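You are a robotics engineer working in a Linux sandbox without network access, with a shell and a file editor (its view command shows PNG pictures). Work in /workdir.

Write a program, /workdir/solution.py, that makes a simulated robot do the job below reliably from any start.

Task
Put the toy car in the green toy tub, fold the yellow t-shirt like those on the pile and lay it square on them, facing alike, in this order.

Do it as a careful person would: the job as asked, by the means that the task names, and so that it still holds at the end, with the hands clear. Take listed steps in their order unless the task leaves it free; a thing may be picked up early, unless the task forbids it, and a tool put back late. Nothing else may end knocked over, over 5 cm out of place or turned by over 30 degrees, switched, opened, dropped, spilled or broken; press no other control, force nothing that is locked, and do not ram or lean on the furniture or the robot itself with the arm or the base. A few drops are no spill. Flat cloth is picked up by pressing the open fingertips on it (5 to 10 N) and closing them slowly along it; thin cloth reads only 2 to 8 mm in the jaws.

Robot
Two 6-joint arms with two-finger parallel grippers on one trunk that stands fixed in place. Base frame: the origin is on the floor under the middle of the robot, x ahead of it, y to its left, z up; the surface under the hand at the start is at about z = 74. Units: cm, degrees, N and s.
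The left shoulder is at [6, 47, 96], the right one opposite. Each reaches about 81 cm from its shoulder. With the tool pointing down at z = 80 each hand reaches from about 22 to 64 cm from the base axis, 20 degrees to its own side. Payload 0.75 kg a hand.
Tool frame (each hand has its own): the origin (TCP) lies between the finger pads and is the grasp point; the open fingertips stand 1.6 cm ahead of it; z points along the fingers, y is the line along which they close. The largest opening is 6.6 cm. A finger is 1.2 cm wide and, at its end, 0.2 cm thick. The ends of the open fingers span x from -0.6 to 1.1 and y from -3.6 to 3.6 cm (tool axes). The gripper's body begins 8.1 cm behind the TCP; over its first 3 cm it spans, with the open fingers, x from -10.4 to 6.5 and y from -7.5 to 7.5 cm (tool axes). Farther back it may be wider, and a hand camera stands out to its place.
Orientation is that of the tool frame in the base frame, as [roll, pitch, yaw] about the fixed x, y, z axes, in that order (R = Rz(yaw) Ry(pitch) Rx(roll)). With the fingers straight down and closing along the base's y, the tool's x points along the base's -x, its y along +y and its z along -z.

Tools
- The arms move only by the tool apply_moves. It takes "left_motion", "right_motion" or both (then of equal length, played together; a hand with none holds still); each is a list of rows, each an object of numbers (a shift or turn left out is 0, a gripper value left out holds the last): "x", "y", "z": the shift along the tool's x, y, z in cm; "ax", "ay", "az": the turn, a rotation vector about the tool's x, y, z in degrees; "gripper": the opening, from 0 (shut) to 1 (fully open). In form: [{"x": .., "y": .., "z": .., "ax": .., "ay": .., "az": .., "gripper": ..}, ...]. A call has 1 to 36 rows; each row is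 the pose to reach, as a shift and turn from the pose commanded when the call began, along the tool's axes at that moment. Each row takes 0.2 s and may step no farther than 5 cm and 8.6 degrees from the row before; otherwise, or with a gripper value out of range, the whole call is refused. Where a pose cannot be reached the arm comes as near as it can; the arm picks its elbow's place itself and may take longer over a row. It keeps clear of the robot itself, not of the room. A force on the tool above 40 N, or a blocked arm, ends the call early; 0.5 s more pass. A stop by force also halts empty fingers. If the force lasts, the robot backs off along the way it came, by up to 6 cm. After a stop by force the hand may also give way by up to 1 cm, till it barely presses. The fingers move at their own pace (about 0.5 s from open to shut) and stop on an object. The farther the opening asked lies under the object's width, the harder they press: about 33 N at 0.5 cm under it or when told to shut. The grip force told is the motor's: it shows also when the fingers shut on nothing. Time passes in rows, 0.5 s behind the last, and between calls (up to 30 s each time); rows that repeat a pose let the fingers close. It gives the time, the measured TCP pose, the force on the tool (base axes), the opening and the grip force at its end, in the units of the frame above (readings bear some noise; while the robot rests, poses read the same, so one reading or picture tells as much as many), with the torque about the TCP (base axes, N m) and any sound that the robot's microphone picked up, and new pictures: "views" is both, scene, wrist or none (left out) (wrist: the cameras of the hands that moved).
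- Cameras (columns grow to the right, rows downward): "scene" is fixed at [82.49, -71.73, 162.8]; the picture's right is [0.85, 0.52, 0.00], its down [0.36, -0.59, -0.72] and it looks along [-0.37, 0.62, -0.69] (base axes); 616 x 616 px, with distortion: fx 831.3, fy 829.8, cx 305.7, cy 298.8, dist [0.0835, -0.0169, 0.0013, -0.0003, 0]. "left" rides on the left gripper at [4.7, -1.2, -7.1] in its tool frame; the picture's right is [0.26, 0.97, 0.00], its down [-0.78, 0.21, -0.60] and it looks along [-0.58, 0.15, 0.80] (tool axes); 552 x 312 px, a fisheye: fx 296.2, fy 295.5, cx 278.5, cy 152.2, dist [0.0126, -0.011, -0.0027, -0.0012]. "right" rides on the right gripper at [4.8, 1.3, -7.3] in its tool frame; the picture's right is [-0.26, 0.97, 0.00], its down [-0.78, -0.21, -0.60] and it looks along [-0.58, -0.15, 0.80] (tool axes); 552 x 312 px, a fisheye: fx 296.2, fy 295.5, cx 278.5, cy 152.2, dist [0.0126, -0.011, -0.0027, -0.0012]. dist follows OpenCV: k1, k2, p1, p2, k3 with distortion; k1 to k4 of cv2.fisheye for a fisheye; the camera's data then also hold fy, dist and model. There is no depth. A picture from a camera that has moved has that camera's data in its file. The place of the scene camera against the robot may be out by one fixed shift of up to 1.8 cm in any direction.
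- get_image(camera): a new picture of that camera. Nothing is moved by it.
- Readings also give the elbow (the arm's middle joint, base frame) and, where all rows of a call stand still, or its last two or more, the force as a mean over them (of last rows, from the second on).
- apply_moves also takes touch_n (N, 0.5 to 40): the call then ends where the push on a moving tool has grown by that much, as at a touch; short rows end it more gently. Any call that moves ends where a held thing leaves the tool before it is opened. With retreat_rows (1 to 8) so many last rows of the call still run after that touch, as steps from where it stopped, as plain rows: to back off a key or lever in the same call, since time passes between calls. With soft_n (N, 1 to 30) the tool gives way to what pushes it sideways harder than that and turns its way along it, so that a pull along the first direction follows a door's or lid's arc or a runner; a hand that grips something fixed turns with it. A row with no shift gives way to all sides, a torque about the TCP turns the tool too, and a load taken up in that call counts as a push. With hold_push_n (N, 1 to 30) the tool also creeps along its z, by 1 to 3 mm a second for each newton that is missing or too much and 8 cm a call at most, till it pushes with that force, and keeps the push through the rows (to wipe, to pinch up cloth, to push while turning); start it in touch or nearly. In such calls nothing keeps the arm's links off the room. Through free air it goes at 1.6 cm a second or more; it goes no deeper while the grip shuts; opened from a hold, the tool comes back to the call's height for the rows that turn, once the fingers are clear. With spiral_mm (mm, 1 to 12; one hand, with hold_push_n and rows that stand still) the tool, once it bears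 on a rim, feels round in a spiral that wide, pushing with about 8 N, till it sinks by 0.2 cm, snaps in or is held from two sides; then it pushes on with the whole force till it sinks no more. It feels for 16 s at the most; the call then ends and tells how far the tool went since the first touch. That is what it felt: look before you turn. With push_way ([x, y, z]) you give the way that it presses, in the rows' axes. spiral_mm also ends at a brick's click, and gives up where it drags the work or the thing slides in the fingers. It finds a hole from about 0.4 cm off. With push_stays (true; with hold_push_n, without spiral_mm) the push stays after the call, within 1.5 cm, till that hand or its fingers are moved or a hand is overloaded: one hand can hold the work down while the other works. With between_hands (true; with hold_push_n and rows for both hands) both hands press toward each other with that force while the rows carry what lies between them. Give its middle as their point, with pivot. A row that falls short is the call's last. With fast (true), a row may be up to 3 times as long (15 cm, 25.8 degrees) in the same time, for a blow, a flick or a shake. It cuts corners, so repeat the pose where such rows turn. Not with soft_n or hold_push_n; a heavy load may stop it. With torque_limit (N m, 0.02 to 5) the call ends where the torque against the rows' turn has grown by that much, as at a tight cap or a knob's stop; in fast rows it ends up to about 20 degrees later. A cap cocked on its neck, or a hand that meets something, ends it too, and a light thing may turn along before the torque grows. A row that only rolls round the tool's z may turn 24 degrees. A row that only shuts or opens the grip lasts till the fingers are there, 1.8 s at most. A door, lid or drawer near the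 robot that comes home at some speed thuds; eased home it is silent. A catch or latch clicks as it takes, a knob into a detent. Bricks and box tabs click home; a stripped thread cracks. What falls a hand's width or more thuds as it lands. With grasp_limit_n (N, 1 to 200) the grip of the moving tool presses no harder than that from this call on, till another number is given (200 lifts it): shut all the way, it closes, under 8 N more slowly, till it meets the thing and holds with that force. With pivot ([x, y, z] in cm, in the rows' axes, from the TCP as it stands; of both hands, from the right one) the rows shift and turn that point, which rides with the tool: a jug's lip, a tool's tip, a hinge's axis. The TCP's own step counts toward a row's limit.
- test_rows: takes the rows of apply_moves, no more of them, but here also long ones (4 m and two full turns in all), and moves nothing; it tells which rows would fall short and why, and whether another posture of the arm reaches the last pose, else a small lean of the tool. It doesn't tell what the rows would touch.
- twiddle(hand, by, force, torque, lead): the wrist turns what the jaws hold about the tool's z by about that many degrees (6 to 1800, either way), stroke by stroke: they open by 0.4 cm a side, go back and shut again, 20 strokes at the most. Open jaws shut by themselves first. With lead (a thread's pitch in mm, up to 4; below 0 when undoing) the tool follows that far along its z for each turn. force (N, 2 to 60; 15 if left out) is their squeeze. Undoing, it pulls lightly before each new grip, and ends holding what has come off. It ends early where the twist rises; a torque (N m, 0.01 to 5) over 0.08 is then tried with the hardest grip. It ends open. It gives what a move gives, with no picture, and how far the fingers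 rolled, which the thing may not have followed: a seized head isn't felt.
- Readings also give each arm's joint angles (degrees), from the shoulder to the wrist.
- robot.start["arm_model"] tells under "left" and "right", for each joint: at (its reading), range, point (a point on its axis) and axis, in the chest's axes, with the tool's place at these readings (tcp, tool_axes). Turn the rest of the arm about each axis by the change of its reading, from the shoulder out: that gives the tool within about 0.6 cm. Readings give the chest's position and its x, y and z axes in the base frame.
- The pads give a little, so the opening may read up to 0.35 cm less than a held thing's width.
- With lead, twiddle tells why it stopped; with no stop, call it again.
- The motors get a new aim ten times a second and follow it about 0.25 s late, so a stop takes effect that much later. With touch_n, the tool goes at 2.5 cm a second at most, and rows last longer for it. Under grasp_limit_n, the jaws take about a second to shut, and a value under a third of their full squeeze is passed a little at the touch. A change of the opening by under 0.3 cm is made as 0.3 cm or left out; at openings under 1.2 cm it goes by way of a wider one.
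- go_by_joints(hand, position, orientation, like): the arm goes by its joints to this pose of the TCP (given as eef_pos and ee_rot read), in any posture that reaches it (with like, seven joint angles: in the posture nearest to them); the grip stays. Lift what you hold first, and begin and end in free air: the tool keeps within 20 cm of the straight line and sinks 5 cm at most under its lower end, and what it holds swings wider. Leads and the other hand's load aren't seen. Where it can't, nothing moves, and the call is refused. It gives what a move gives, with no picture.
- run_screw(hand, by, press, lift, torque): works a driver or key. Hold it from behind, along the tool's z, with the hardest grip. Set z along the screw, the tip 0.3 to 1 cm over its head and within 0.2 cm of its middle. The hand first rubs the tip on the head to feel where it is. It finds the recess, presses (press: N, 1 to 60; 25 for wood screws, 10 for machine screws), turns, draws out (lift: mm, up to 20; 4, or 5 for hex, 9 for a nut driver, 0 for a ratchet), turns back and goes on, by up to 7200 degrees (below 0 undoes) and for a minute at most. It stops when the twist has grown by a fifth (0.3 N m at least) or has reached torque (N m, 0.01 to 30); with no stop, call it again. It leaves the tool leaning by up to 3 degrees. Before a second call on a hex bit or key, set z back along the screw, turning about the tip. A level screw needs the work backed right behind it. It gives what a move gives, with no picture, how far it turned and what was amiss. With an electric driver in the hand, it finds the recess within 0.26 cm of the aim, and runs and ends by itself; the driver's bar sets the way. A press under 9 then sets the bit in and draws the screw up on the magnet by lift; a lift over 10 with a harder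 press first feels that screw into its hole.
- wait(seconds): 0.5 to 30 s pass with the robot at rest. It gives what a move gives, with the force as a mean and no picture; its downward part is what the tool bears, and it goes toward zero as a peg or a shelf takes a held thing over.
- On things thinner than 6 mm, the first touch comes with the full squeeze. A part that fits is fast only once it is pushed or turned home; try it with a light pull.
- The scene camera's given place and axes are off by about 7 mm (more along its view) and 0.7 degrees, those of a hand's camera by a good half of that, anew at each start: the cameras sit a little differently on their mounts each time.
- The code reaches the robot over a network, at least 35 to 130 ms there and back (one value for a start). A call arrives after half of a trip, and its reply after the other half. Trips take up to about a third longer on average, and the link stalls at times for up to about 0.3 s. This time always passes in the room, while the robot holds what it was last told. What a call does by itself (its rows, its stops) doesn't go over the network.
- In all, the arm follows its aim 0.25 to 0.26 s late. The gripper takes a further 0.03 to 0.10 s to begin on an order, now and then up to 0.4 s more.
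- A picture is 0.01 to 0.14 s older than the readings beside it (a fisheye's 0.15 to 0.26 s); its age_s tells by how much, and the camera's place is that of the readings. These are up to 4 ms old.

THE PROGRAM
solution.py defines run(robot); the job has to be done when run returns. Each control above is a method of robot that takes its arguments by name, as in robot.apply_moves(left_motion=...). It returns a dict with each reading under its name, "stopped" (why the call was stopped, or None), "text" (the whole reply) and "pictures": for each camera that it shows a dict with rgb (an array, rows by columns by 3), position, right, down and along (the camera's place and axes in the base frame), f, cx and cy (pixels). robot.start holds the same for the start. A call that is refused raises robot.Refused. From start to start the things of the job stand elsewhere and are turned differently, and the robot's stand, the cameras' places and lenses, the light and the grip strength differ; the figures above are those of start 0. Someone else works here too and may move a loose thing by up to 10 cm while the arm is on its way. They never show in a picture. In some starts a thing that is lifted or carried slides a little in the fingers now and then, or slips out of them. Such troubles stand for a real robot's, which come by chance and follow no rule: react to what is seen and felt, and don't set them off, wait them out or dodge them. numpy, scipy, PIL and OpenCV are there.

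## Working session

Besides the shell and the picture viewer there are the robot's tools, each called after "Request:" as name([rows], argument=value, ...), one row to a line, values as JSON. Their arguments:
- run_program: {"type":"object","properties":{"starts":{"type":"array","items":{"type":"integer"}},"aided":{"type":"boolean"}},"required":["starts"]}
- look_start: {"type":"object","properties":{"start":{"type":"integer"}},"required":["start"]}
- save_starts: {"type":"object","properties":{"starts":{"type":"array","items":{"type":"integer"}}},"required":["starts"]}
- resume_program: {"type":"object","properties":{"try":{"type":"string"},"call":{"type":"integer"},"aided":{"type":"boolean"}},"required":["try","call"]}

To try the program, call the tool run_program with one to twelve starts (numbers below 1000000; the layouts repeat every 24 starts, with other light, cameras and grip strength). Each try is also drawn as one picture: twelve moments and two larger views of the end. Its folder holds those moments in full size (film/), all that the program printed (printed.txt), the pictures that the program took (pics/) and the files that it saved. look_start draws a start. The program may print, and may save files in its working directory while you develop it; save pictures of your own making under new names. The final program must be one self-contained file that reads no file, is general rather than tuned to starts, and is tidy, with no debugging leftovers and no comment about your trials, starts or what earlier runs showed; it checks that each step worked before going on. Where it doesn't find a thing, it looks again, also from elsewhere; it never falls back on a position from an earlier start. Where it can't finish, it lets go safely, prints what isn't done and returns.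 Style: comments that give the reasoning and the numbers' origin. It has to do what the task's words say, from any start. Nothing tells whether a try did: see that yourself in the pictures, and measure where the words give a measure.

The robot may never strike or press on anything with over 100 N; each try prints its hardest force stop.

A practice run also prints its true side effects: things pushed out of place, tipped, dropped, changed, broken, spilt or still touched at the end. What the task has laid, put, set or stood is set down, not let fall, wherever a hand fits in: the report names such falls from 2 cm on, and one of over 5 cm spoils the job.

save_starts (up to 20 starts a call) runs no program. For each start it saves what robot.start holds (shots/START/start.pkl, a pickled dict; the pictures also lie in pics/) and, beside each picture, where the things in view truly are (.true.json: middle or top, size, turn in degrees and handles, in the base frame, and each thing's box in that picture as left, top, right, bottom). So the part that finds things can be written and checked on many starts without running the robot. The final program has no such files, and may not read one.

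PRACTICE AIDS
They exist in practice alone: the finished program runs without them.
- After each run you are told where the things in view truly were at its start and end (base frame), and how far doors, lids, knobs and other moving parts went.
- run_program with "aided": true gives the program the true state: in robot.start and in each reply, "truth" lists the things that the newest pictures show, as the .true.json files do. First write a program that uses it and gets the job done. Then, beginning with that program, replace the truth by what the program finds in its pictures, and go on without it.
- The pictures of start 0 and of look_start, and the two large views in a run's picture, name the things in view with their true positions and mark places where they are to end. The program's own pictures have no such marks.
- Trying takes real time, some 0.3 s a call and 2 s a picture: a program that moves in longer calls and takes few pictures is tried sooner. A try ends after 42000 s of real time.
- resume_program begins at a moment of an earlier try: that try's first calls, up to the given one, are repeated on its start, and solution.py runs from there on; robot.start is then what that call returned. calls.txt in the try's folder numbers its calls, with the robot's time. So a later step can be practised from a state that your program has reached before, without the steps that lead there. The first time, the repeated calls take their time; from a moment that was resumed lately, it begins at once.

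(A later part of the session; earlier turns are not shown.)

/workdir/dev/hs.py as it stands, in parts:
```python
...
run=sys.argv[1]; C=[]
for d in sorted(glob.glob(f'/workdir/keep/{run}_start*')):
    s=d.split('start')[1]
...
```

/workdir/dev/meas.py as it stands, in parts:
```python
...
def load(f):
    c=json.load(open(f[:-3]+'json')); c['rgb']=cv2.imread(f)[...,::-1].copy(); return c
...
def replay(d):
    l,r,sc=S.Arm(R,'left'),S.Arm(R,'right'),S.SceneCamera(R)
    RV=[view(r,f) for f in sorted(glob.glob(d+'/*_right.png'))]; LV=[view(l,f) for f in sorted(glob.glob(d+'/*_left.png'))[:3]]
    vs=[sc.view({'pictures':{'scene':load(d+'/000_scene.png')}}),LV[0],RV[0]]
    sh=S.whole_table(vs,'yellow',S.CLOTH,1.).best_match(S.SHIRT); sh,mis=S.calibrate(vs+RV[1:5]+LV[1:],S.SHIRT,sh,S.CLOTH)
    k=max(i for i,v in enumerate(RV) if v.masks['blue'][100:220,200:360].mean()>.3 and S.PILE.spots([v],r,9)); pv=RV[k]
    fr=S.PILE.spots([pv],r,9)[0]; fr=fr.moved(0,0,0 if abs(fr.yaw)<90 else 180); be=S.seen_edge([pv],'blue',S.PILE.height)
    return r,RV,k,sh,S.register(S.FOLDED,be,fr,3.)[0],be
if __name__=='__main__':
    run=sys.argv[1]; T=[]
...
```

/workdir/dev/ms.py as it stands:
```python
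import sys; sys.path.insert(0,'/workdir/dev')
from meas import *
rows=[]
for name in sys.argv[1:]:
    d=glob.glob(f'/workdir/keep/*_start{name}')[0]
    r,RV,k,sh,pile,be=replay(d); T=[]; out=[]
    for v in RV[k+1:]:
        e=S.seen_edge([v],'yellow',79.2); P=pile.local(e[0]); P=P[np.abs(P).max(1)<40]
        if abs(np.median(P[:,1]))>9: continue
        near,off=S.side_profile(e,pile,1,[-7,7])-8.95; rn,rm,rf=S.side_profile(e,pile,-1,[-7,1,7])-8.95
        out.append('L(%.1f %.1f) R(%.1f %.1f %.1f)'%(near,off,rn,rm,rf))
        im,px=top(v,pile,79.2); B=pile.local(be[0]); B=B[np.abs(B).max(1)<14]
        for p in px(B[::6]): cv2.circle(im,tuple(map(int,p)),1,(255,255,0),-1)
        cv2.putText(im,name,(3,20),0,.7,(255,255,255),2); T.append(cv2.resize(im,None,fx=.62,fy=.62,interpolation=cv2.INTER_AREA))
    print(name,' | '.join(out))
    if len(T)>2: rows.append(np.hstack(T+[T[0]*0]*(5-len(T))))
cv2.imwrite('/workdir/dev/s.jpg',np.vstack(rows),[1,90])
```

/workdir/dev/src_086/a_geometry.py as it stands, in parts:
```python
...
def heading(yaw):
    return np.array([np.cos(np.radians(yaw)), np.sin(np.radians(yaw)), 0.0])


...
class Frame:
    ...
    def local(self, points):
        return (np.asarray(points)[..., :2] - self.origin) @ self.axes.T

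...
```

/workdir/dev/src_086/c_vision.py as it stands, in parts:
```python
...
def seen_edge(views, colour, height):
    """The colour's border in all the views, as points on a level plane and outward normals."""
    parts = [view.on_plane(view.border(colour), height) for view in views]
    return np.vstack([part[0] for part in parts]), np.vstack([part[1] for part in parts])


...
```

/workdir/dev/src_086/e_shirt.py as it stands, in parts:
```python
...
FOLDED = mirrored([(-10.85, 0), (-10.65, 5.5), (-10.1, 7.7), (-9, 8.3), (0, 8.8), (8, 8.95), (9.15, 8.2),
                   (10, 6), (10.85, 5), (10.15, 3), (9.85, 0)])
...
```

Request:
run_program(starts=[408,409,410,411,412,413,414,415,416,417,418,419])

```text
start 408: the program ran to its end; ended at 282 s after 160 calls; force stops 0; side effects: none; picture: runs/087_start408/film.png
truly, at the start (base frame, cm): toy car middle [36.4, 4.7, 76.2], turned 9.0 degrees; toy tub top [56.8, 14.3, 74.4], turned -116.0 degrees; yellow t-shirt middle [53.1, -23.9, 74.2], its own corners (two of the hem, then the upper outer ends) [[32.2, -43.3, 74.2], [28.1, -10.2, 74.2], [61.4, 2.6, 74.3], [67.6, -47.5, 74.3]], the middle of its top edge [73.2, -21.4, 74.2], 100% lying open; green toy tub middle [56.8, 14.3, 76.2], turned -116.0 degrees
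truly, at the end (base frame, cm): toy car middle [56.3, 14.6, 76.6], turned 61.0 degrees; toy tub top [56.8, 14.3, 74.4], turned -116.0 degrees; yellow t-shirt middle [46.7, -66.4, 79.7], its own corners (two of the hem, then the upper outer ends) [[56.1, -68.7, 78.7], [54.1, -72.4, 79.0], [51.8, -63.3, 79.0], [49.7, -72.0, 80.9]], the middle of its top edge [56.3, -69.9, 78.4], 25% lying open; folded blue t-shirt middle [47.9, -66.8, 77.1], turned -109.0 degrees; folded red t-shirt middle [48.8, -66.5, 75.0], turned -111.0 degrees; green toy tub middle [56.8, 14.3, 76.2], turned -116.0 degrees
The shirt is folded to 21.2 x 18.5 cm and lies within 1.1 cm of the pile's edges.

start 409: the program ran to its end; ended at 354 s after 189 calls; force stops 0; side effects: none; picture: runs/087_start409/film.png
truly, at the start (base frame, cm): toy car middle [44.7, 14.8, 76.2], turned -85.0 degrees; toy tub top [65.0, 18.6, 74.4], turned -72.0 degrees; yellow t-shirt middle [57.1, -18.2, 74.2], its own corners (two of the hem, then the upper outer ends) [[36.2, -37.6, 74.2], [32.1, -4.5, 74.2], [65.4, 8.2, 74.3], [71.6, -41.9, 74.3]], the middle of its top edge [77.2, -15.8, 74.2], 100% lying open; green toy tub middle [65.0, 18.6, 76.2], turned -72.0 degrees
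truly, at the end (base frame, cm): toy car middle [64.8, 18.7, 76.6], turned -71.0 degrees; toy tub top [65.0, 18.6, 74.4], turned -72.0 degrees; yellow t-shirt middle [51.3, -59.6, 79.8], its own corners (two of the hem, then the upper outer ends) [[58.2, -59.8, 78.8], [59.5, -61.7, 79.8], [54.9, -54.0, 79.6], [58.0, -62.4, 80.9]], the middle of its top edge [62.2, -59.0, 78.9], 24% lying open; folded blue t-shirt middle [52.0, -59.9, 77.1], turned -82.0 degrees; folded red t-shirt middle [53.2, -58.8, 75.0], turned -84.0 degrees
The shirt is folded to 22.3 x 17.6 cm and lies within 1.1 cm of the pile's edges.

start 410: the program ran to its end; ended at 286 s after 154 calls; force stops 0; side effects: none; picture: runs/087_start410/film.png
truly, at the start (base frame, cm): toy car middle [34.1, 5.4, 76.2], turned 75.0 degrees; toy tub top [47.3, 14.6, 74.4], turned -100.0 degrees; yellow t-shirt middle [49.2, -24.7, 74.2], its own corners (two of the hem, then the upper outer ends) [[28.9, -44.7, 74.2], [23.8, -11.8, 74.2], [56.7, 2.0, 74.3], [64.5, -47.9, 74.3]], the middle of its top edge [69.2, -21.6, 74.2], 100% lying open; green toy tub middle [47.3, 14.6, 76.2], turned -100.0 degrees
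truly, at the end (base frame, cm): toy car middle [47.8, 14.4, 76.6], turned 80.0 degrees; toy tub top [47.3, 14.6, 74.4], turned -100.0 degrees; yellow t-shirt middle [35.7, -68.1, 79.7], its own corners (two of the hem, then the upper outer ends) [[46.1, -67.5, 78.3], [44.5, -71.9, 78.6], [41.1, -62.9, 79.4], [39.7, -73.3, 80.6]], the middle of its top edge [45.8, -69.8, 78.3], 24% lying open; green toy tub middle [47.3, 14.6, 76.2], turned -100.0 degrees; folded blue t-shirt middle [37.0, -67.7, 77.1], turned -96.0 degrees; folded red t-shirt middle [38.0, -68.0, 75.0], turned -99.0 degrees
The shirt is folded to 20.6 x 17.3 cm and lies within 1.5 cm of the pile's edges.

start 411: the program ran to its end; ended at 398 s after 214 calls; force stops 0; side effects: none; picture: runs/087_start411/film.png
truly, at the start (base frame, cm): toy car middle [22.9, -3.1, 76.2], turned -28.0 degrees; toy tub top [43.2, 8.4, 74.4], turned -88.0 degrees; yellow t-shirt middle [48.1, -23.9, 74.2], its own corners (two of the hem, then the upper outer ends) [[27.2, -43.3, 74.2], [23.1, -10.2, 74.2], [56.4, 2.5, 74.3], [62.6, -47.6, 74.3]], the middle of its top edge [68.2, -21.5, 74.2], 100% lying open; green toy tub middle [43.2, 8.4, 76.2], turned -88.0 degrees; folded blue t-shirt middle [44.7, -66.3, 77.1], turned -72.0 degrees; folded red t-shirt middle [45.7, -65.2, 75.0], turned -75.0 degrees
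truly, at the end (base frame, cm): toy car middle [43.1, 8.3, 76.6], turned -88.0 degrees; toy tub top [43.2, 8.4, 74.4], turned -88.0 degrees; yellow t-shirt middle [43.7, -66.8, 79.8], its own corners (two of the hem, then the upper outer ends) [[53.1, -61.5, 78.6], [46.4, -65.7, 79.7], [46.1, -60.9, 79.3], [49.7, -69.3, 79.8]], the middle of its top edge [54.7, -63.3, 78.3], 25% lying open; folded blue t-shirt middle [44.7, -66.3, 77.1], turned -72.0 degrees; folded red t-shirt middle [45.7, -65.2, 75.0], turned -75.0 degrees; green toy tub middle [43.2, 8.4, 76.2], turned -88.0 degrees
The shirt is folded to 22.3 x 17.6 cm and lies within 0.8 cm of the pile's edges.

start 412: the program ran to its end; ended at 325 s after 173 calls; force stops 0; side effects: none; picture: runs/087_start412/film.png
truly, at the start (base frame, cm): toy car middle [31.1, 11.8, 76.2], turned 154.0 degrees; toy tub top [48.1, 13.2, 74.4], turned -100.0 degrees; yellow t-shirt middle [53.1, -18.9, 74.2], its own corners (two of the hem, then the upper outer ends) [[32.2, -38.3, 74.2], [28.1, -5.2, 74.2], [61.4, 7.5, 74.3], [67.6, -42.6, 74.3]], the middle of its top edge [73.2, -16.5, 74.2], 100% lying open; green toy tub middle [48.1, 13.2, 76.2], turned -100.0 degrees; folded blue t-shirt middle [50.0, -58.9, 77.1], turned -96.0 degrees; folded red t-shirt middle [51.0, -59.2, 75.0], turned -99.0 degrees
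truly, at the end (base frame, cm): toy car middle [48.1, 13.3, 76.6], turned 79.0 degrees; toy tub top [48.1, 13.2, 74.4], turned -100.0 degrees; yellow t-shirt middle [49.4, -58.1, 79.7], its own corners (two of the hem, then the upper outer ends) [[58.3, -57.4, 78.9], [57.6, -61.8, 78.8], [54.9, -53.7, 80.0], [54.3, -63.3, 80.9]], the middle of its top edge [59.0, -60.2, 78.5], 25% lying open; folded blue t-shirt middle [50.0, -58.9, 77.1], turned -96.0 degrees; folded red t-shirt middle [51.0, -59.2, 75.0], turned -99.0 degrees; green toy tub middle [48.1, 13.2, 76.2], turned -100.0 degrees
The shirt is folded to 21.8 x 18.1 cm and lies within 0.6 cm of the pile's edges.

start 413: the program ran to its end; ended at 331 s after 175 calls; force stops 0; side effects: none; picture: runs/087_start413/film.png
truly, at the start (base frame, cm): toy car middle [46.3, 12.7, 76.2], turned -65.0 degrees; toy tub top [64.2, 23.7, 74.4], turned -94.0 degrees; yellow t-shirt middle [58.1, -18.9, 74.2], its own corners (two of the hem, then the upper outer ends) [[37.2, -38.3, 74.2], [33.1, -5.2, 74.2], [66.4, 7.5, 74.3], [72.6, -42.6, 74.3]], the middle of its top edge [78.2, -16.5, 74.2], 100% lying open; green toy tub middle [64.2, 23.7, 76.2], turned -94.0 degrees
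truly, at the end (base frame, cm): toy car middle [63.6, 24.2, 76.6], turned -79.0 degrees; toy tub top [63.6, 23.9, 74.4], turned -91.0 degrees; yellow t-shirt middle [49.5, -62.9, 79.6], its own corners (two of the hem, then the upper outer ends) [[58.1, -58.9, 78.8], [57.8, -64.3, 78.5], [52.8, -57.1, 79.2], [56.1, -65.7, 80.9]], the middle of its top edge [59.7, -59.8, 78.6], 25% lying open; folded blue t-shirt middle [50.6, -63.3, 77.1], turned -72.0 degrees; folded red t-shirt middle [51.5, -62.2, 75.0], turned -75.0 degrees; green toy tub middle [63.6, 23.9, 76.2], turned -91.0 degrees
Not done: laying the folded shirt square on the pile (it is folded to 21.8 x 18.9 cm and lies within 2.9 cm of the pile's edges)

start 414: the program ran to its end; ended at 313 s after 165 calls; force stops 0; side effects: none; picture: runs/087_start414/film.png
truly, at the start (base frame, cm): toy car middle [37.2, 13.2, 76.2], turned 60.0 degrees; toy tub top [49.0, -1.8, 74.4], turned -93.0 degrees; yellow t-shirt middle [58.8, -28.1, 74.2], its own corners (two of the hem, then the upper outer ends) [[37.8, -47.4, 74.2], [33.8, -14.4, 74.2], [67.2, -1.7, 74.3], [73.2, -51.8, 74.3]], the middle of its top edge [78.9, -25.7, 74.2], 100% lying open; green toy tub middle [49.0, -1.8, 76.2], turned -93.0 degrees
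truly, at the end (base frame, cm): toy car middle [48.8, -1.5, 76.6], turned 83.0 degrees; toy tub top [49.0, -1.8, 74.4], turned -93.0 degrees; yellow t-shirt middle [51.2, -72.2, 79.5], its own corners (two of the hem, then the upper outer ends) [[61.0, -71.3, 78.8], [60.8, -75.3, 78.8], [54.7, -67.9, 79.4], [56.9, -74.6, 80.5]], the middle of its top edge [61.5, -70.9, 78.9], 25% lying open
The shirt is folded to 21.0 x 18.4 cm and lies within 1.3 cm of the pile's edges.

start 415: the program ran to its end; ended at 355 s after 193 calls; force stops 0; side effects: none; picture: runs/087_start415/film.png
truly, at the start (base frame, cm): toy car middle [36.6, 20.1, 76.2], turned 141.0 degrees; toy tub top [49.7, 20.3, 74.4], turned -97.0 degrees; yellow t-shirt middle [58.1, -18.9, 74.2], its own corners (two of the hem, then the upper outer ends) [[37.2, -38.3, 74.2], [33.1, -5.2, 74.2], [66.4, 7.6, 74.3], [72.6, -42.5, 74.3]], the middle of its top edge [78.2, -16.4, 74.2], 100% lying open; green toy tub middle [49.7, 20.3, 76.2], turned -97.0 degrees
truly, at the end (base frame, cm): toy car middle [49.8, 19.5, 76.6], turned -96.0 degrees; toy tub top [49.7, 20.3, 74.4], turned -97.0 degrees; yellow t-shirt middle [57.4, -56.4, 79.6], its own corners (two of the hem, then the upper outer ends) [[67.2, -52.1, 79.5], [65.7, -56.9, 78.3], [61.7, -52.8, 79.5], [63.0, -59.3, 80.5]], the middle of its top edge [67.8, -55.8, 78.7], 25% lying open; green toy tub middle [49.7, 20.3, 76.2], turned -97.0 degrees; folded blue t-shirt middle [58.3, -56.0, 77.1], turned -85.0 degrees; folded red t-shirt middle [59.5, -55.3, 75.0], turned -88.0 degrees
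The shirt is folded to 21.2 x 18.6 cm and lies within 1.6 cm of the pile's edges.

start 416: the program ran to its end; ended at 320 s after 167 calls; force stops 0; side effects: none; picture: runs/087_start416/film.png
truly, at the start (base frame, cm): toy car middle [29.4, 6.4, 76.2], turned -46.0 degrees; toy tub top [48.9, 13.0, 74.4], turned -103.0 degrees; yellow t-shirt middle [48.1, -23.9, 74.2], its own corners (two of the hem, then the upper outer ends) [[27.2, -43.3, 74.2], [23.1, -10.2, 74.2], [56.4, 2.5, 74.3], [62.6, -47.6, 74.3]], the middle of its top edge [68.2, -21.5, 74.2], 100% lying open; green toy tub middle [48.9, 13.0, 76.2], turned -103.0 degrees; folded blue t-shirt middle [37.1, -62.3, 77.1], turned -90.0 degrees
truly, at the end (base frame, cm): toy car middle [48.9, 12.1, 76.6], turned 78.0 degrees; toy tub top [48.9, 13.0, 74.4], turned -103.0 degrees; yellow t-shirt middle [36.6, -62.0, 79.6], its own corners (two of the hem, then the upper outer ends) [[46.9, -58.1, 78.8], [42.4, -64.5, 78.3], [41.1, -56.7, 79.2], [41.1, -66.8, 80.6]], the middle of its top edge [46.9, -62.2, 78.8], 25% lying open; folded blue t-shirt middle [37.1, -62.3, 77.1], turned -90.0 degrees; folded red t-shirt middle [38.1, -62.0, 75.0], turned -92.0 degrees; green toy tub middle [48.9, 13.0, 76.2], turned -103.0 degrees
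The shirt is folded to 21.6 x 18.3 cm and lies within 1.1 cm of the pile's edges.

start 417: the program ran to its end; ended at 294 s after 165 calls; force stops 0; side effects: none; picture: runs/087_start417/film.png
truly, at the start (base frame, cm): toy car middle [38.5, 17.3, 76.2], turned -74.0 degrees; toy tub top [56.8, 15.8, 74.4], turned -86.0 degrees; yellow t-shirt middle [50.2, -24.7, 74.2], its own corners (two of the hem, then the upper outer ends) [[29.1, -43.9, 74.2], [25.3, -10.8, 74.2], [58.8, 1.6, 74.3], [64.4, -48.5, 74.3]], the middle of its top edge [70.4, -22.5, 74.2], 100% lying open; green toy tub middle [56.8, 15.8, 76.2], turned -86.0 degrees
truly, at the end (base frame, cm): toy car middle [56.6, 16.1, 76.6], turned -86.0 degrees; toy tub top [56.8, 15.8, 74.4], turned -86.0 degrees; yellow t-shirt middle [41.4, -60.3, 79.7], its own corners (two of the hem, then the upper outer ends) [[49.1, -58.5, 79.4], [48.7, -61.6, 78.8], [47.7, -56.2, 79.9], [45.1, -67.5, 79.9]], the middle of its top edge [52.5, -63.4, 78.6], 24% lying open; folded blue t-shirt middle [43.1, -59.9, 77.1], turned -103.0 degrees; folded red t-shirt middle [44.0, -60.0, 75.0], turned -105.0 degrees; green toy tub middle [56.8, 15.8, 76.2], turned -86.0 degrees
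The shirt is folded to 22.8 x 17.3 cm and lies within 2.3 cm of the pile's edges.

start 418: the program ran to its end; ended at 420 s after 225 calls; force stops 0; side effects: none; picture: runs/087_start418/film.png
truly, at the start (base frame, cm): toy car middle [38.5, 15.0, 76.2], turned -146.0 degrees; toy tub top [54.1, 12.2, 74.4], turned -96.0 degrees; yellow t-shirt middle [59.9, -24.9, 74.2], its own corners (two of the hem, then the upper outer ends) [[38.7, -44.0, 74.2], [35.1, -10.9, 74.2], [68.6, 1.4, 74.3], [74.1, -48.8, 74.3]], the middle of its top edge [80.1, -22.7, 74.2], 100% lying open; green toy tub middle [54.1, 12.2, 76.2], turned -96.0 degrees
truly, at the end (base frame, cm): toy car middle [52.4, 12.5, 76.6], turned -91.0 degrees; toy tub top [54.1, 12.2, 74.4], turned -96.0 degrees; yellow t-shirt middle [45.9, -66.7, 79.6], its own corners (two of the hem, then the upper outer ends) [[56.0, -64.2, 78.9], [54.3, -68.7, 78.3], [50.9, -63.3, 79.3], [50.7, -70.7, 80.5]], the middle of its top edge [56.7, -68.1, 78.3], 26% lying open; folded blue t-shirt middle [46.7, -67.0, 77.1], turned -95.0 degrees; folded red t-shirt middle [47.7, -67.2, 75.0], turned -98.0 degrees; green toy tub middle [54.1, 12.2, 76.2], turned -96.0 degrees
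The shirt is folded to 22.0 x 18.7 cm and lies within 0.8 cm of the pile's edges.

start 419: the program ran to its end; ended at 307 s after 155 calls; force stops 0; side effects: none; picture: runs/087_start419/film.png
truly, at the start (base frame, cm): toy car middle [41.1, -6.3, 76.2], turned 83.0 degrees; toy tub top [55.3, 9.3, 74.4], turned -56.0 degrees; yellow t-shirt middle [47.3, -30.1, 74.2], its own corners (two of the hem, then the upper outer ends) [[26.1, -49.2, 74.2], [22.5, -16.0, 74.2], [56.1, -3.8, 74.3], [61.4, -54.0, 74.3]], the middle of its top edge [67.5, -28.0, 74.2], 100% lying open; green toy tub middle [55.3, 9.3, 76.2], turned -56.0 degrees; folded blue t-shirt middle [48.4, -73.4, 77.1], turned -63.0 degrees; folded red t-shirt middle [49.1, -73.0, 75.0], turned -65.0 degrees
truly, at the end (base frame, cm): toy car middle [55.2, 9.2, 76.6], turned 124.0 degrees; toy tub top [55.3, 9.4, 74.4], turned -56.0 degrees; yellow t-shirt middle [48.7, -74.4, 79.5], its own corners (two of the hem, then the upper outer ends) [[55.0, -66.8, 79.3], [56.4, -70.2, 79.2], [50.6, -68.0, 79.4], [55.2, -76.3, 79.6]], the middle of its top edge [58.1, -68.7, 78.3], 26% lying open; green toy tub middle [55.3, 9.4, 76.2], turned -56.0 degrees
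The shirt is folded to 21.7 x 18.5 cm and lies within 1.5 cm of the pile's edges.
```

```bash
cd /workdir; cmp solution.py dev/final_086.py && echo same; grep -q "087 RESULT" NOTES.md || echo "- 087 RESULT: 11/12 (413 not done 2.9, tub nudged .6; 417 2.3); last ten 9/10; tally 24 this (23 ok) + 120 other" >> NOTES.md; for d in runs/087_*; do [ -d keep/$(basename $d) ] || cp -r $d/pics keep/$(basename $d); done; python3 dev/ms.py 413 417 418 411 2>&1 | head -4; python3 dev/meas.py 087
```

```text
same
413 L(1.0 1.0) R(-2.1 -1.3 -1.4) | L(0.9 0.6) R(-1.9 -0.2 -0.2)
417 L(-2.0 -0.6) R(1.2 0.7 -2.2) | L(-1.9 -1.2) R(1.2 0.8 -2.3)
418 L(0.3 1.3) R(-1.6 -0.9 -1.0) | L(0.2 0.6) R(-1.2 0.2 0.2)
411 L(-0.7 0.1) R(-0.7 -1.0 -0.8) | L(-1.3 -0.6) R(-0.3 -0.1 0.0)
408 box 21.2 x 18.5 turn -3.0 mid [ 0.  -0.2] a -11.0 11.0 left [9.1 9.  9.  8.8 8.5] right [8.  8.3 9.1 9.7 8.6] looks 4
409 box 22.3 x 17.7 turn -3.5 mid [0.3 0.1] a -10.5 11.8 left [8.8 9.  8.8 8.6 8.4] right [7.1 7.4 8.  8.9 9. ] looks 4
410 box 20.5 x 17.3 turn -3.0 mid [-0.4 -0.6] a -10.8 10.2 left [7.4 7.5 7.6 7.7 7.5] right [8.1 8.3 8.8 9.5 8.9] looks 4
411 box 22.3 x 17.6 turn -0.5 mid [ 0.4 -0.1] a -10.8 11.6 left [7.6 7.9 8.1 8.3 8.5] right [8.6 8.6 8.9 8.8 9. ] looks 6
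412 box 21.8 x 18.1 turn -0.5 mid [0.4 0.2] a -10.4 11.5 left [9.2 9.2 9.2 9.2 9.1] right [7.4 7.8 8.2 8.8 8.4] looks 5
413 box 21.8 x 18.9 turn -8.5 mid [-0.2  0.9] a -11.1 11.6 left [9.9 9.5 9.5 9.6 9.4] right [6.9 7.6 8.5 9.3 7.9] looks 4
414 box 21.0 x 18.4 turn -3.0 mid [ 0.5 -0.2] a -10.3 11.4 left [8.7 8.8 8.7 8.6 8.5] right [7.8 8.4 9.  9.6 9.6] looks 5
415 box 21.2 x 18.6 turn -2.5 mid [ 0.3 -0.8] a -10.6 11.3 left [8.1 8.2 8.1 8.3 8.1] right [ 8.7  8.8  9.5 10.3  9.6] looks 5
416 box 21.6 x 18.3 turn -3.0 mid [0.6 0.1] a -10.2 11.8 left [8.8 8.9 9.  9.  8.9] right [7.5 8.2 8.6 9.2 9.3] looks 5
417 box 22.8 x 17.3 turn 4.5 mid [ 0.2 -1.1] a -11.6 11.3 left [6.9 7.3 7.5 7.9 7.7] right [10.1  9.8  9.7  9.3  5.4] looks 4
418 box 22.0 x 18.7 turn 0.5 mid [0.6 0.1] a -10.5 11.6 left [9.1 9.2 9.3 9.4 9.5] right [7.6 8.1 9.  9.2 9.1] looks 4
419 box 21.7 x 18.5 turn 0.5 mid [ 0.5 -1.1] a -10.4 11.4 left [7.1 7.3 7.6 8.  8.2] right [ 9.3  9.3  9.9 10.2 10.2] looks 4
```

View /workdir/dev/s.jpg

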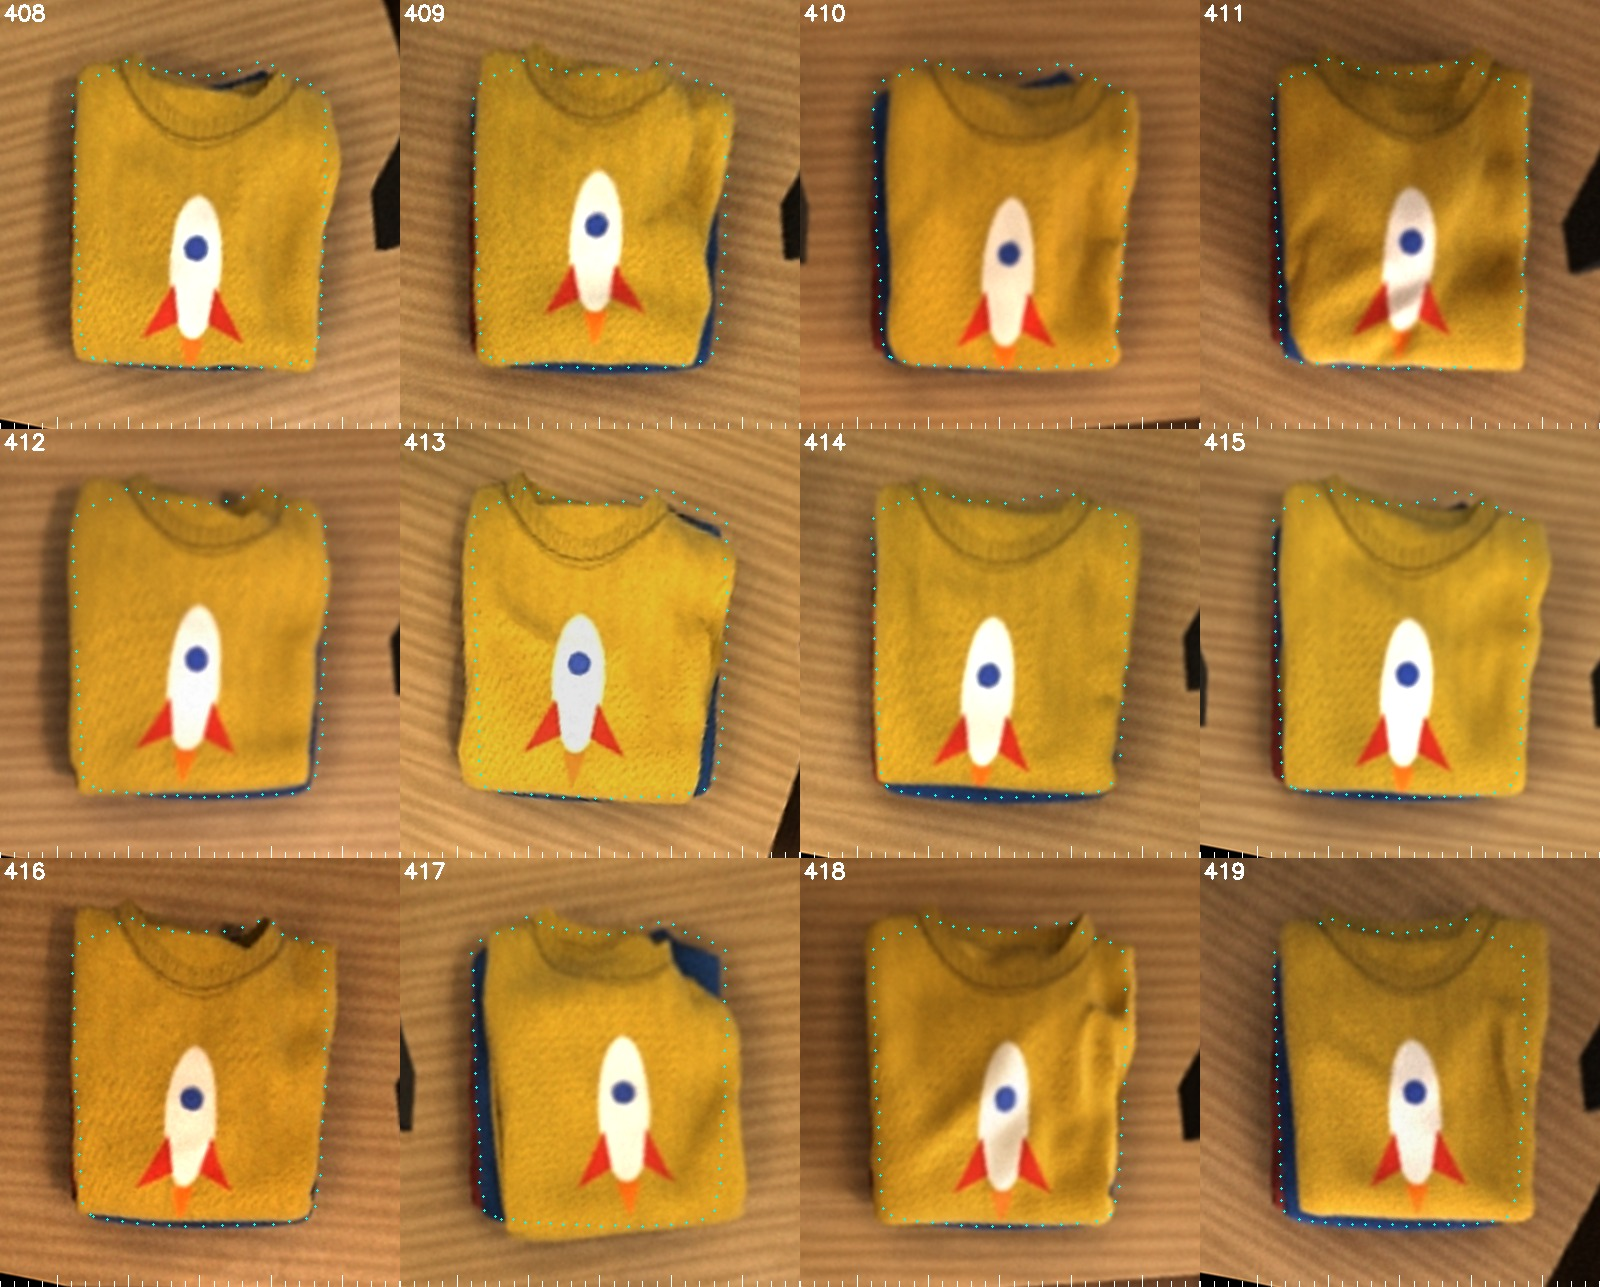

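```bash
cd /workdir; cat > dev/hd.py <<'E'
"""outline against outline: farthest the shirt's seen edge is from the pile's outline, and the widest part of the pile left bare"""
import sys; sys.path.insert(0,'/workdir/dev')
from meas import *
from multiprocessing import Pool
def one(d):
    c=d+'/end.pkl'
    if not os.path.exists(c):
        r,RV,k,sh,pile,be=replay(d); e=S.seen_edge([RV[-1]],'yellow',79.2); pickle.dump((pile.local(e[0]),e[1]@pile.axes.T),open(c,'wb'))
    P,N=pickle.load(open(c,'rb')); P=P[np.abs(P).max(1)<18]
    F=S.FOLDED.astype(np.float32); dist=-np.array([cv2.pointPolygonTest(F,tuple(map(float,p)),True) for p in P])
    ways=np.array([S.heading(w)[:2] for w in range(0,360,15)]); sup=np.percentile(P@ways.T,99.5,axis=0)-(F@ways.T).max(0)
    return '%s  out %.1f  in %.1f | by direction: over %.1f, short %.1f (at %d)'%(os.path.basename(d),np.percentile(dist,99.5),-np.percentile(dist,.5),sup.max(),-sup.min(),15*sup.argmin())
if __name__=='__main__':
    with Pool(4) as p: print('\n'.join(p.map(one,[d for run in sys.argv[1:] for d in sorted(glob.glob(f'/workdir/keep/{run}_start*'))])))
E
OMP_NUM_THREADS=1 python3 dev/hd.py 079 080 082 086 087; cat dev/hs.py; python3 dev/hs.py 087
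```

```text
079_start336  out 1.0  in 1.2 | by direction: over 0.8, short 1.1 (at 105)
079_start341  out 1.4  in 2.0 | by direction: over 1.4, short 1.9 (at 240)
079_start342  out 1.2  in 0.7 | by direction: over 1.2, short 0.4 (at 105)
079_start343  out 1.4  in 8.6 | by direction: over 1.3, short 1.0 (at 345)
079_start346  out 1.5  in 1.2 | by direction: over 1.4, short 0.8 (at 180)
079_start347  out 2.0  in 1.0 | by direction: over 1.9, short 0.9 (at 180)
079_start348  out 1.2  in 0.7 | by direction: over 1.1, short 0.2 (at 195)
079_start350  out 1.9  in 1.0 | by direction: over 1.7, short 0.9 (at 255)
079_start353  out 1.3  in 0.7 | by direction: over 1.1, short -0.0 (at 180)
079_start355  out 1.5  in 1.4 | by direction: over 1.3, short 1.0 (at 165)
079_start357  out 1.7  in 1.2 | by direction: over 1.7, short 1.1 (at 135)
079_start358  out 1.9  in 1.9 | by direction: over 1.7, short 1.8 (at 105)
080_start361  out 1.0  in 1.6 | by direction: over 0.9, short 0.9 (at 90)
080_start362  out 2.1  in 1.1 | by direction: over 1.8, short 0.7 (at 255)
080_start363  out 1.8  in 1.3 | by direction: over 1.2, short 1.2 (at 105)
080_start364  out 1.3  in 1.7 | by direction: over 1.1, short 1.6 (at 330)
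080_start368  out 1.4  in 2.8 | by direction: over 1.2, short 1.8 (at 315)
080_start369  out 1.7  in 1.8 | by direction: over 1.4, short 1.6 (at 315)
080_start373  out 1.8  in 8.2 | by direction: over 1.8, short 1.6 (at 75)
080_start375  out 1.8  in 0.9 | by direction: over 1.6, short 0.6 (at 285)
080_start376  out 2.3  in 2.0 | by direction: over 2.0, short 1.3 (at 255)
080_start378  out 1.3  in 8.2 | by direction: over 1.2, short 1.1 (at 255)
080_start380  out 1.9  in 1.2 | by direction: over 1.7, short 1.2 (at 300)
080_start383  out 2.0  in 1.8 | by direction: over 1.7, short 1.7 (at 255)
082_start384  out 1.2  in 1.4 | by direction: over 1.1, short 1.1 (at 90)
082_start385  out 0.9  in 1.3 | by direction: over 0.7, short 1.0 (at 90)
082_start386  out 1.6  in 1.7 | by direction: over 1.5, short 1.8 (at 135)
082_start387  out 1.8  in 8.7 | by direction: over 1.6, short 1.7 (at 255)
082_start388  out 1.4  in 0.9 | by direction: over 1.1, short 0.7 (at 150)
082_start389  out 2.0  in 0.5 | by direction: over 2.0, short 0.2 (at 180)
082_start390  out 1.7  in 1.2 | by direction: over 1.5, short 1.0 (at 255)
082_start391  out 1.4  in 1.1 | by direction: over 1.1, short 0.5 (at 180)
082_start392  out 1.8  in 7.7 | by direction: over 1.5, short 1.1 (at 180)
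082_start393  out 1.5  in 1.8 | by direction: over 1.3, short 1.5 (at 90)
082_start394  out 0.8  in 0.7 | by direction: over 0.7, short 0.5 (at 240)
082_start395  out 1.5  in 1.9 | by direction: over 1.5, short 1.9 (at 105)
086_start396  out 1.4  in 8.5 | by direction: over 1.0, short 0.7 (at 75)
086_start397  out 1.4  in 0.7 | by direction: over 1.3, short 0.6 (at 180)
086_start398  out 1.3  in 0.9 | by direction: over 1.2, short 0.8 (at 330)
086_start399  out 1.6  in 1.1 | by direction: over 1.4, short 0.5 (at 180)
086_start400  out 2.2  in 1.5 | by direction: over 2.0, short 1.4 (at 255)
086_start401  out 1.7  in 1.1 | by direction: over 1.4, short 0.6 (at 165)
086_start402  out 1.0  in 8.6 | by direction: over 0.9, short 1.0 (at 135)
086_start403  out 1.1  in 0.6 | by direction: over 1.0, short 0.3 (at 105)
086_start404  out 1.1  in 1.5 | by direction: over 0.9, short 0.9 (at 90)
086_start405  out 2.0  in 1.7 | by direction: over 1.7, short 1.7 (at 315)
086_start406  out 2.1  in 1.7 | by direction: over 2.1, short 1.4 (at 75)
086_start407  out 1.5  in 1.9 | by direction: over 1.2, short 2.0 (at 300)
087_start408  out 1.0  in 1.5 | by direction: over 0.8, short 1.1 (at 345)
087_start409  out 1.8  in 1.6 | by direction: over 1.6, short 1.5 (at 255)
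087_start410  out 0.6  in 8.7 | by direction: over 0.5, short 1.2 (at 90)
087_start411  out 1.1  in 1.1 | by direction: over 1.0, short 1.1 (at 120)
087_start412  out 1.8  in 1.1 | by direction: over 1.6, short 0.9 (at 255)
087_start413  out 1.5  in 2.0 | by direction: over 1.3, short 1.4 (at 255)
087_start414  out 1.5  in 8.2 | by direction: over 1.3, short 0.8 (at 345)
087_start415  out 1.5  in 8.2 | by direction: over 1.4, short 0.9 (at 345)
087_start416  out 2.1  in 8.2 | by direction: over 1.9, short 0.8 (at 255)
087_start417  out 1.8  in 3.3 | by direction: over 1.6, short 3.0 (at 315)
087_start418  out 1.6  in 0.9 | by direction: over 1.6, short 0.7 (at 255)
087_start419  out 1.9  in 1.4 | by direction: over 1.8, short 1.4 (at 105)
import sys; sys.path.insert(0,'/workdir/dev'); from meas import *
run=sys.argv[1]; C=[]
for d in sorted(glob.glob(f'/workdir/keep/{run}_start*')):
    s=d.split('start')[1]
    if sys.argv[2:] and s not in sys.argv[2:]: continue
    r,RV,k,sh,pile,be=replay(d); st=None; pk=None
    for v in RV[5:k]:
        e=S.seen_edge([v],'yellow',74.5)
        if len(e[0])<200: continue
        fr,L,W=S.enclosing(e[0],sh.yaw)
        if L>40 and W<25: st=(v,fr); pk=None
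        elif st and not pk and 18<L<30: pk=(v,fr)
    c=np.vstack([top(*st,74.5,(-24,24,-12,12),.09)[0],top(*pk,74.5,(-13,13,-12,12),.09)[0]]); cv2.putText(c,'%s x%.0f'%(s,st[1].at(-22,0)[0]),(3,20),0,.7,(255,255,255),2); C.append(c)
while len(C)<12: C.append(C[0]*0)
cv2.imwrite('/workdir/dev/s.jpg',np.vstack([np.hstack(C[:6]),np.hstack(C[6:])]),[1,92])
```

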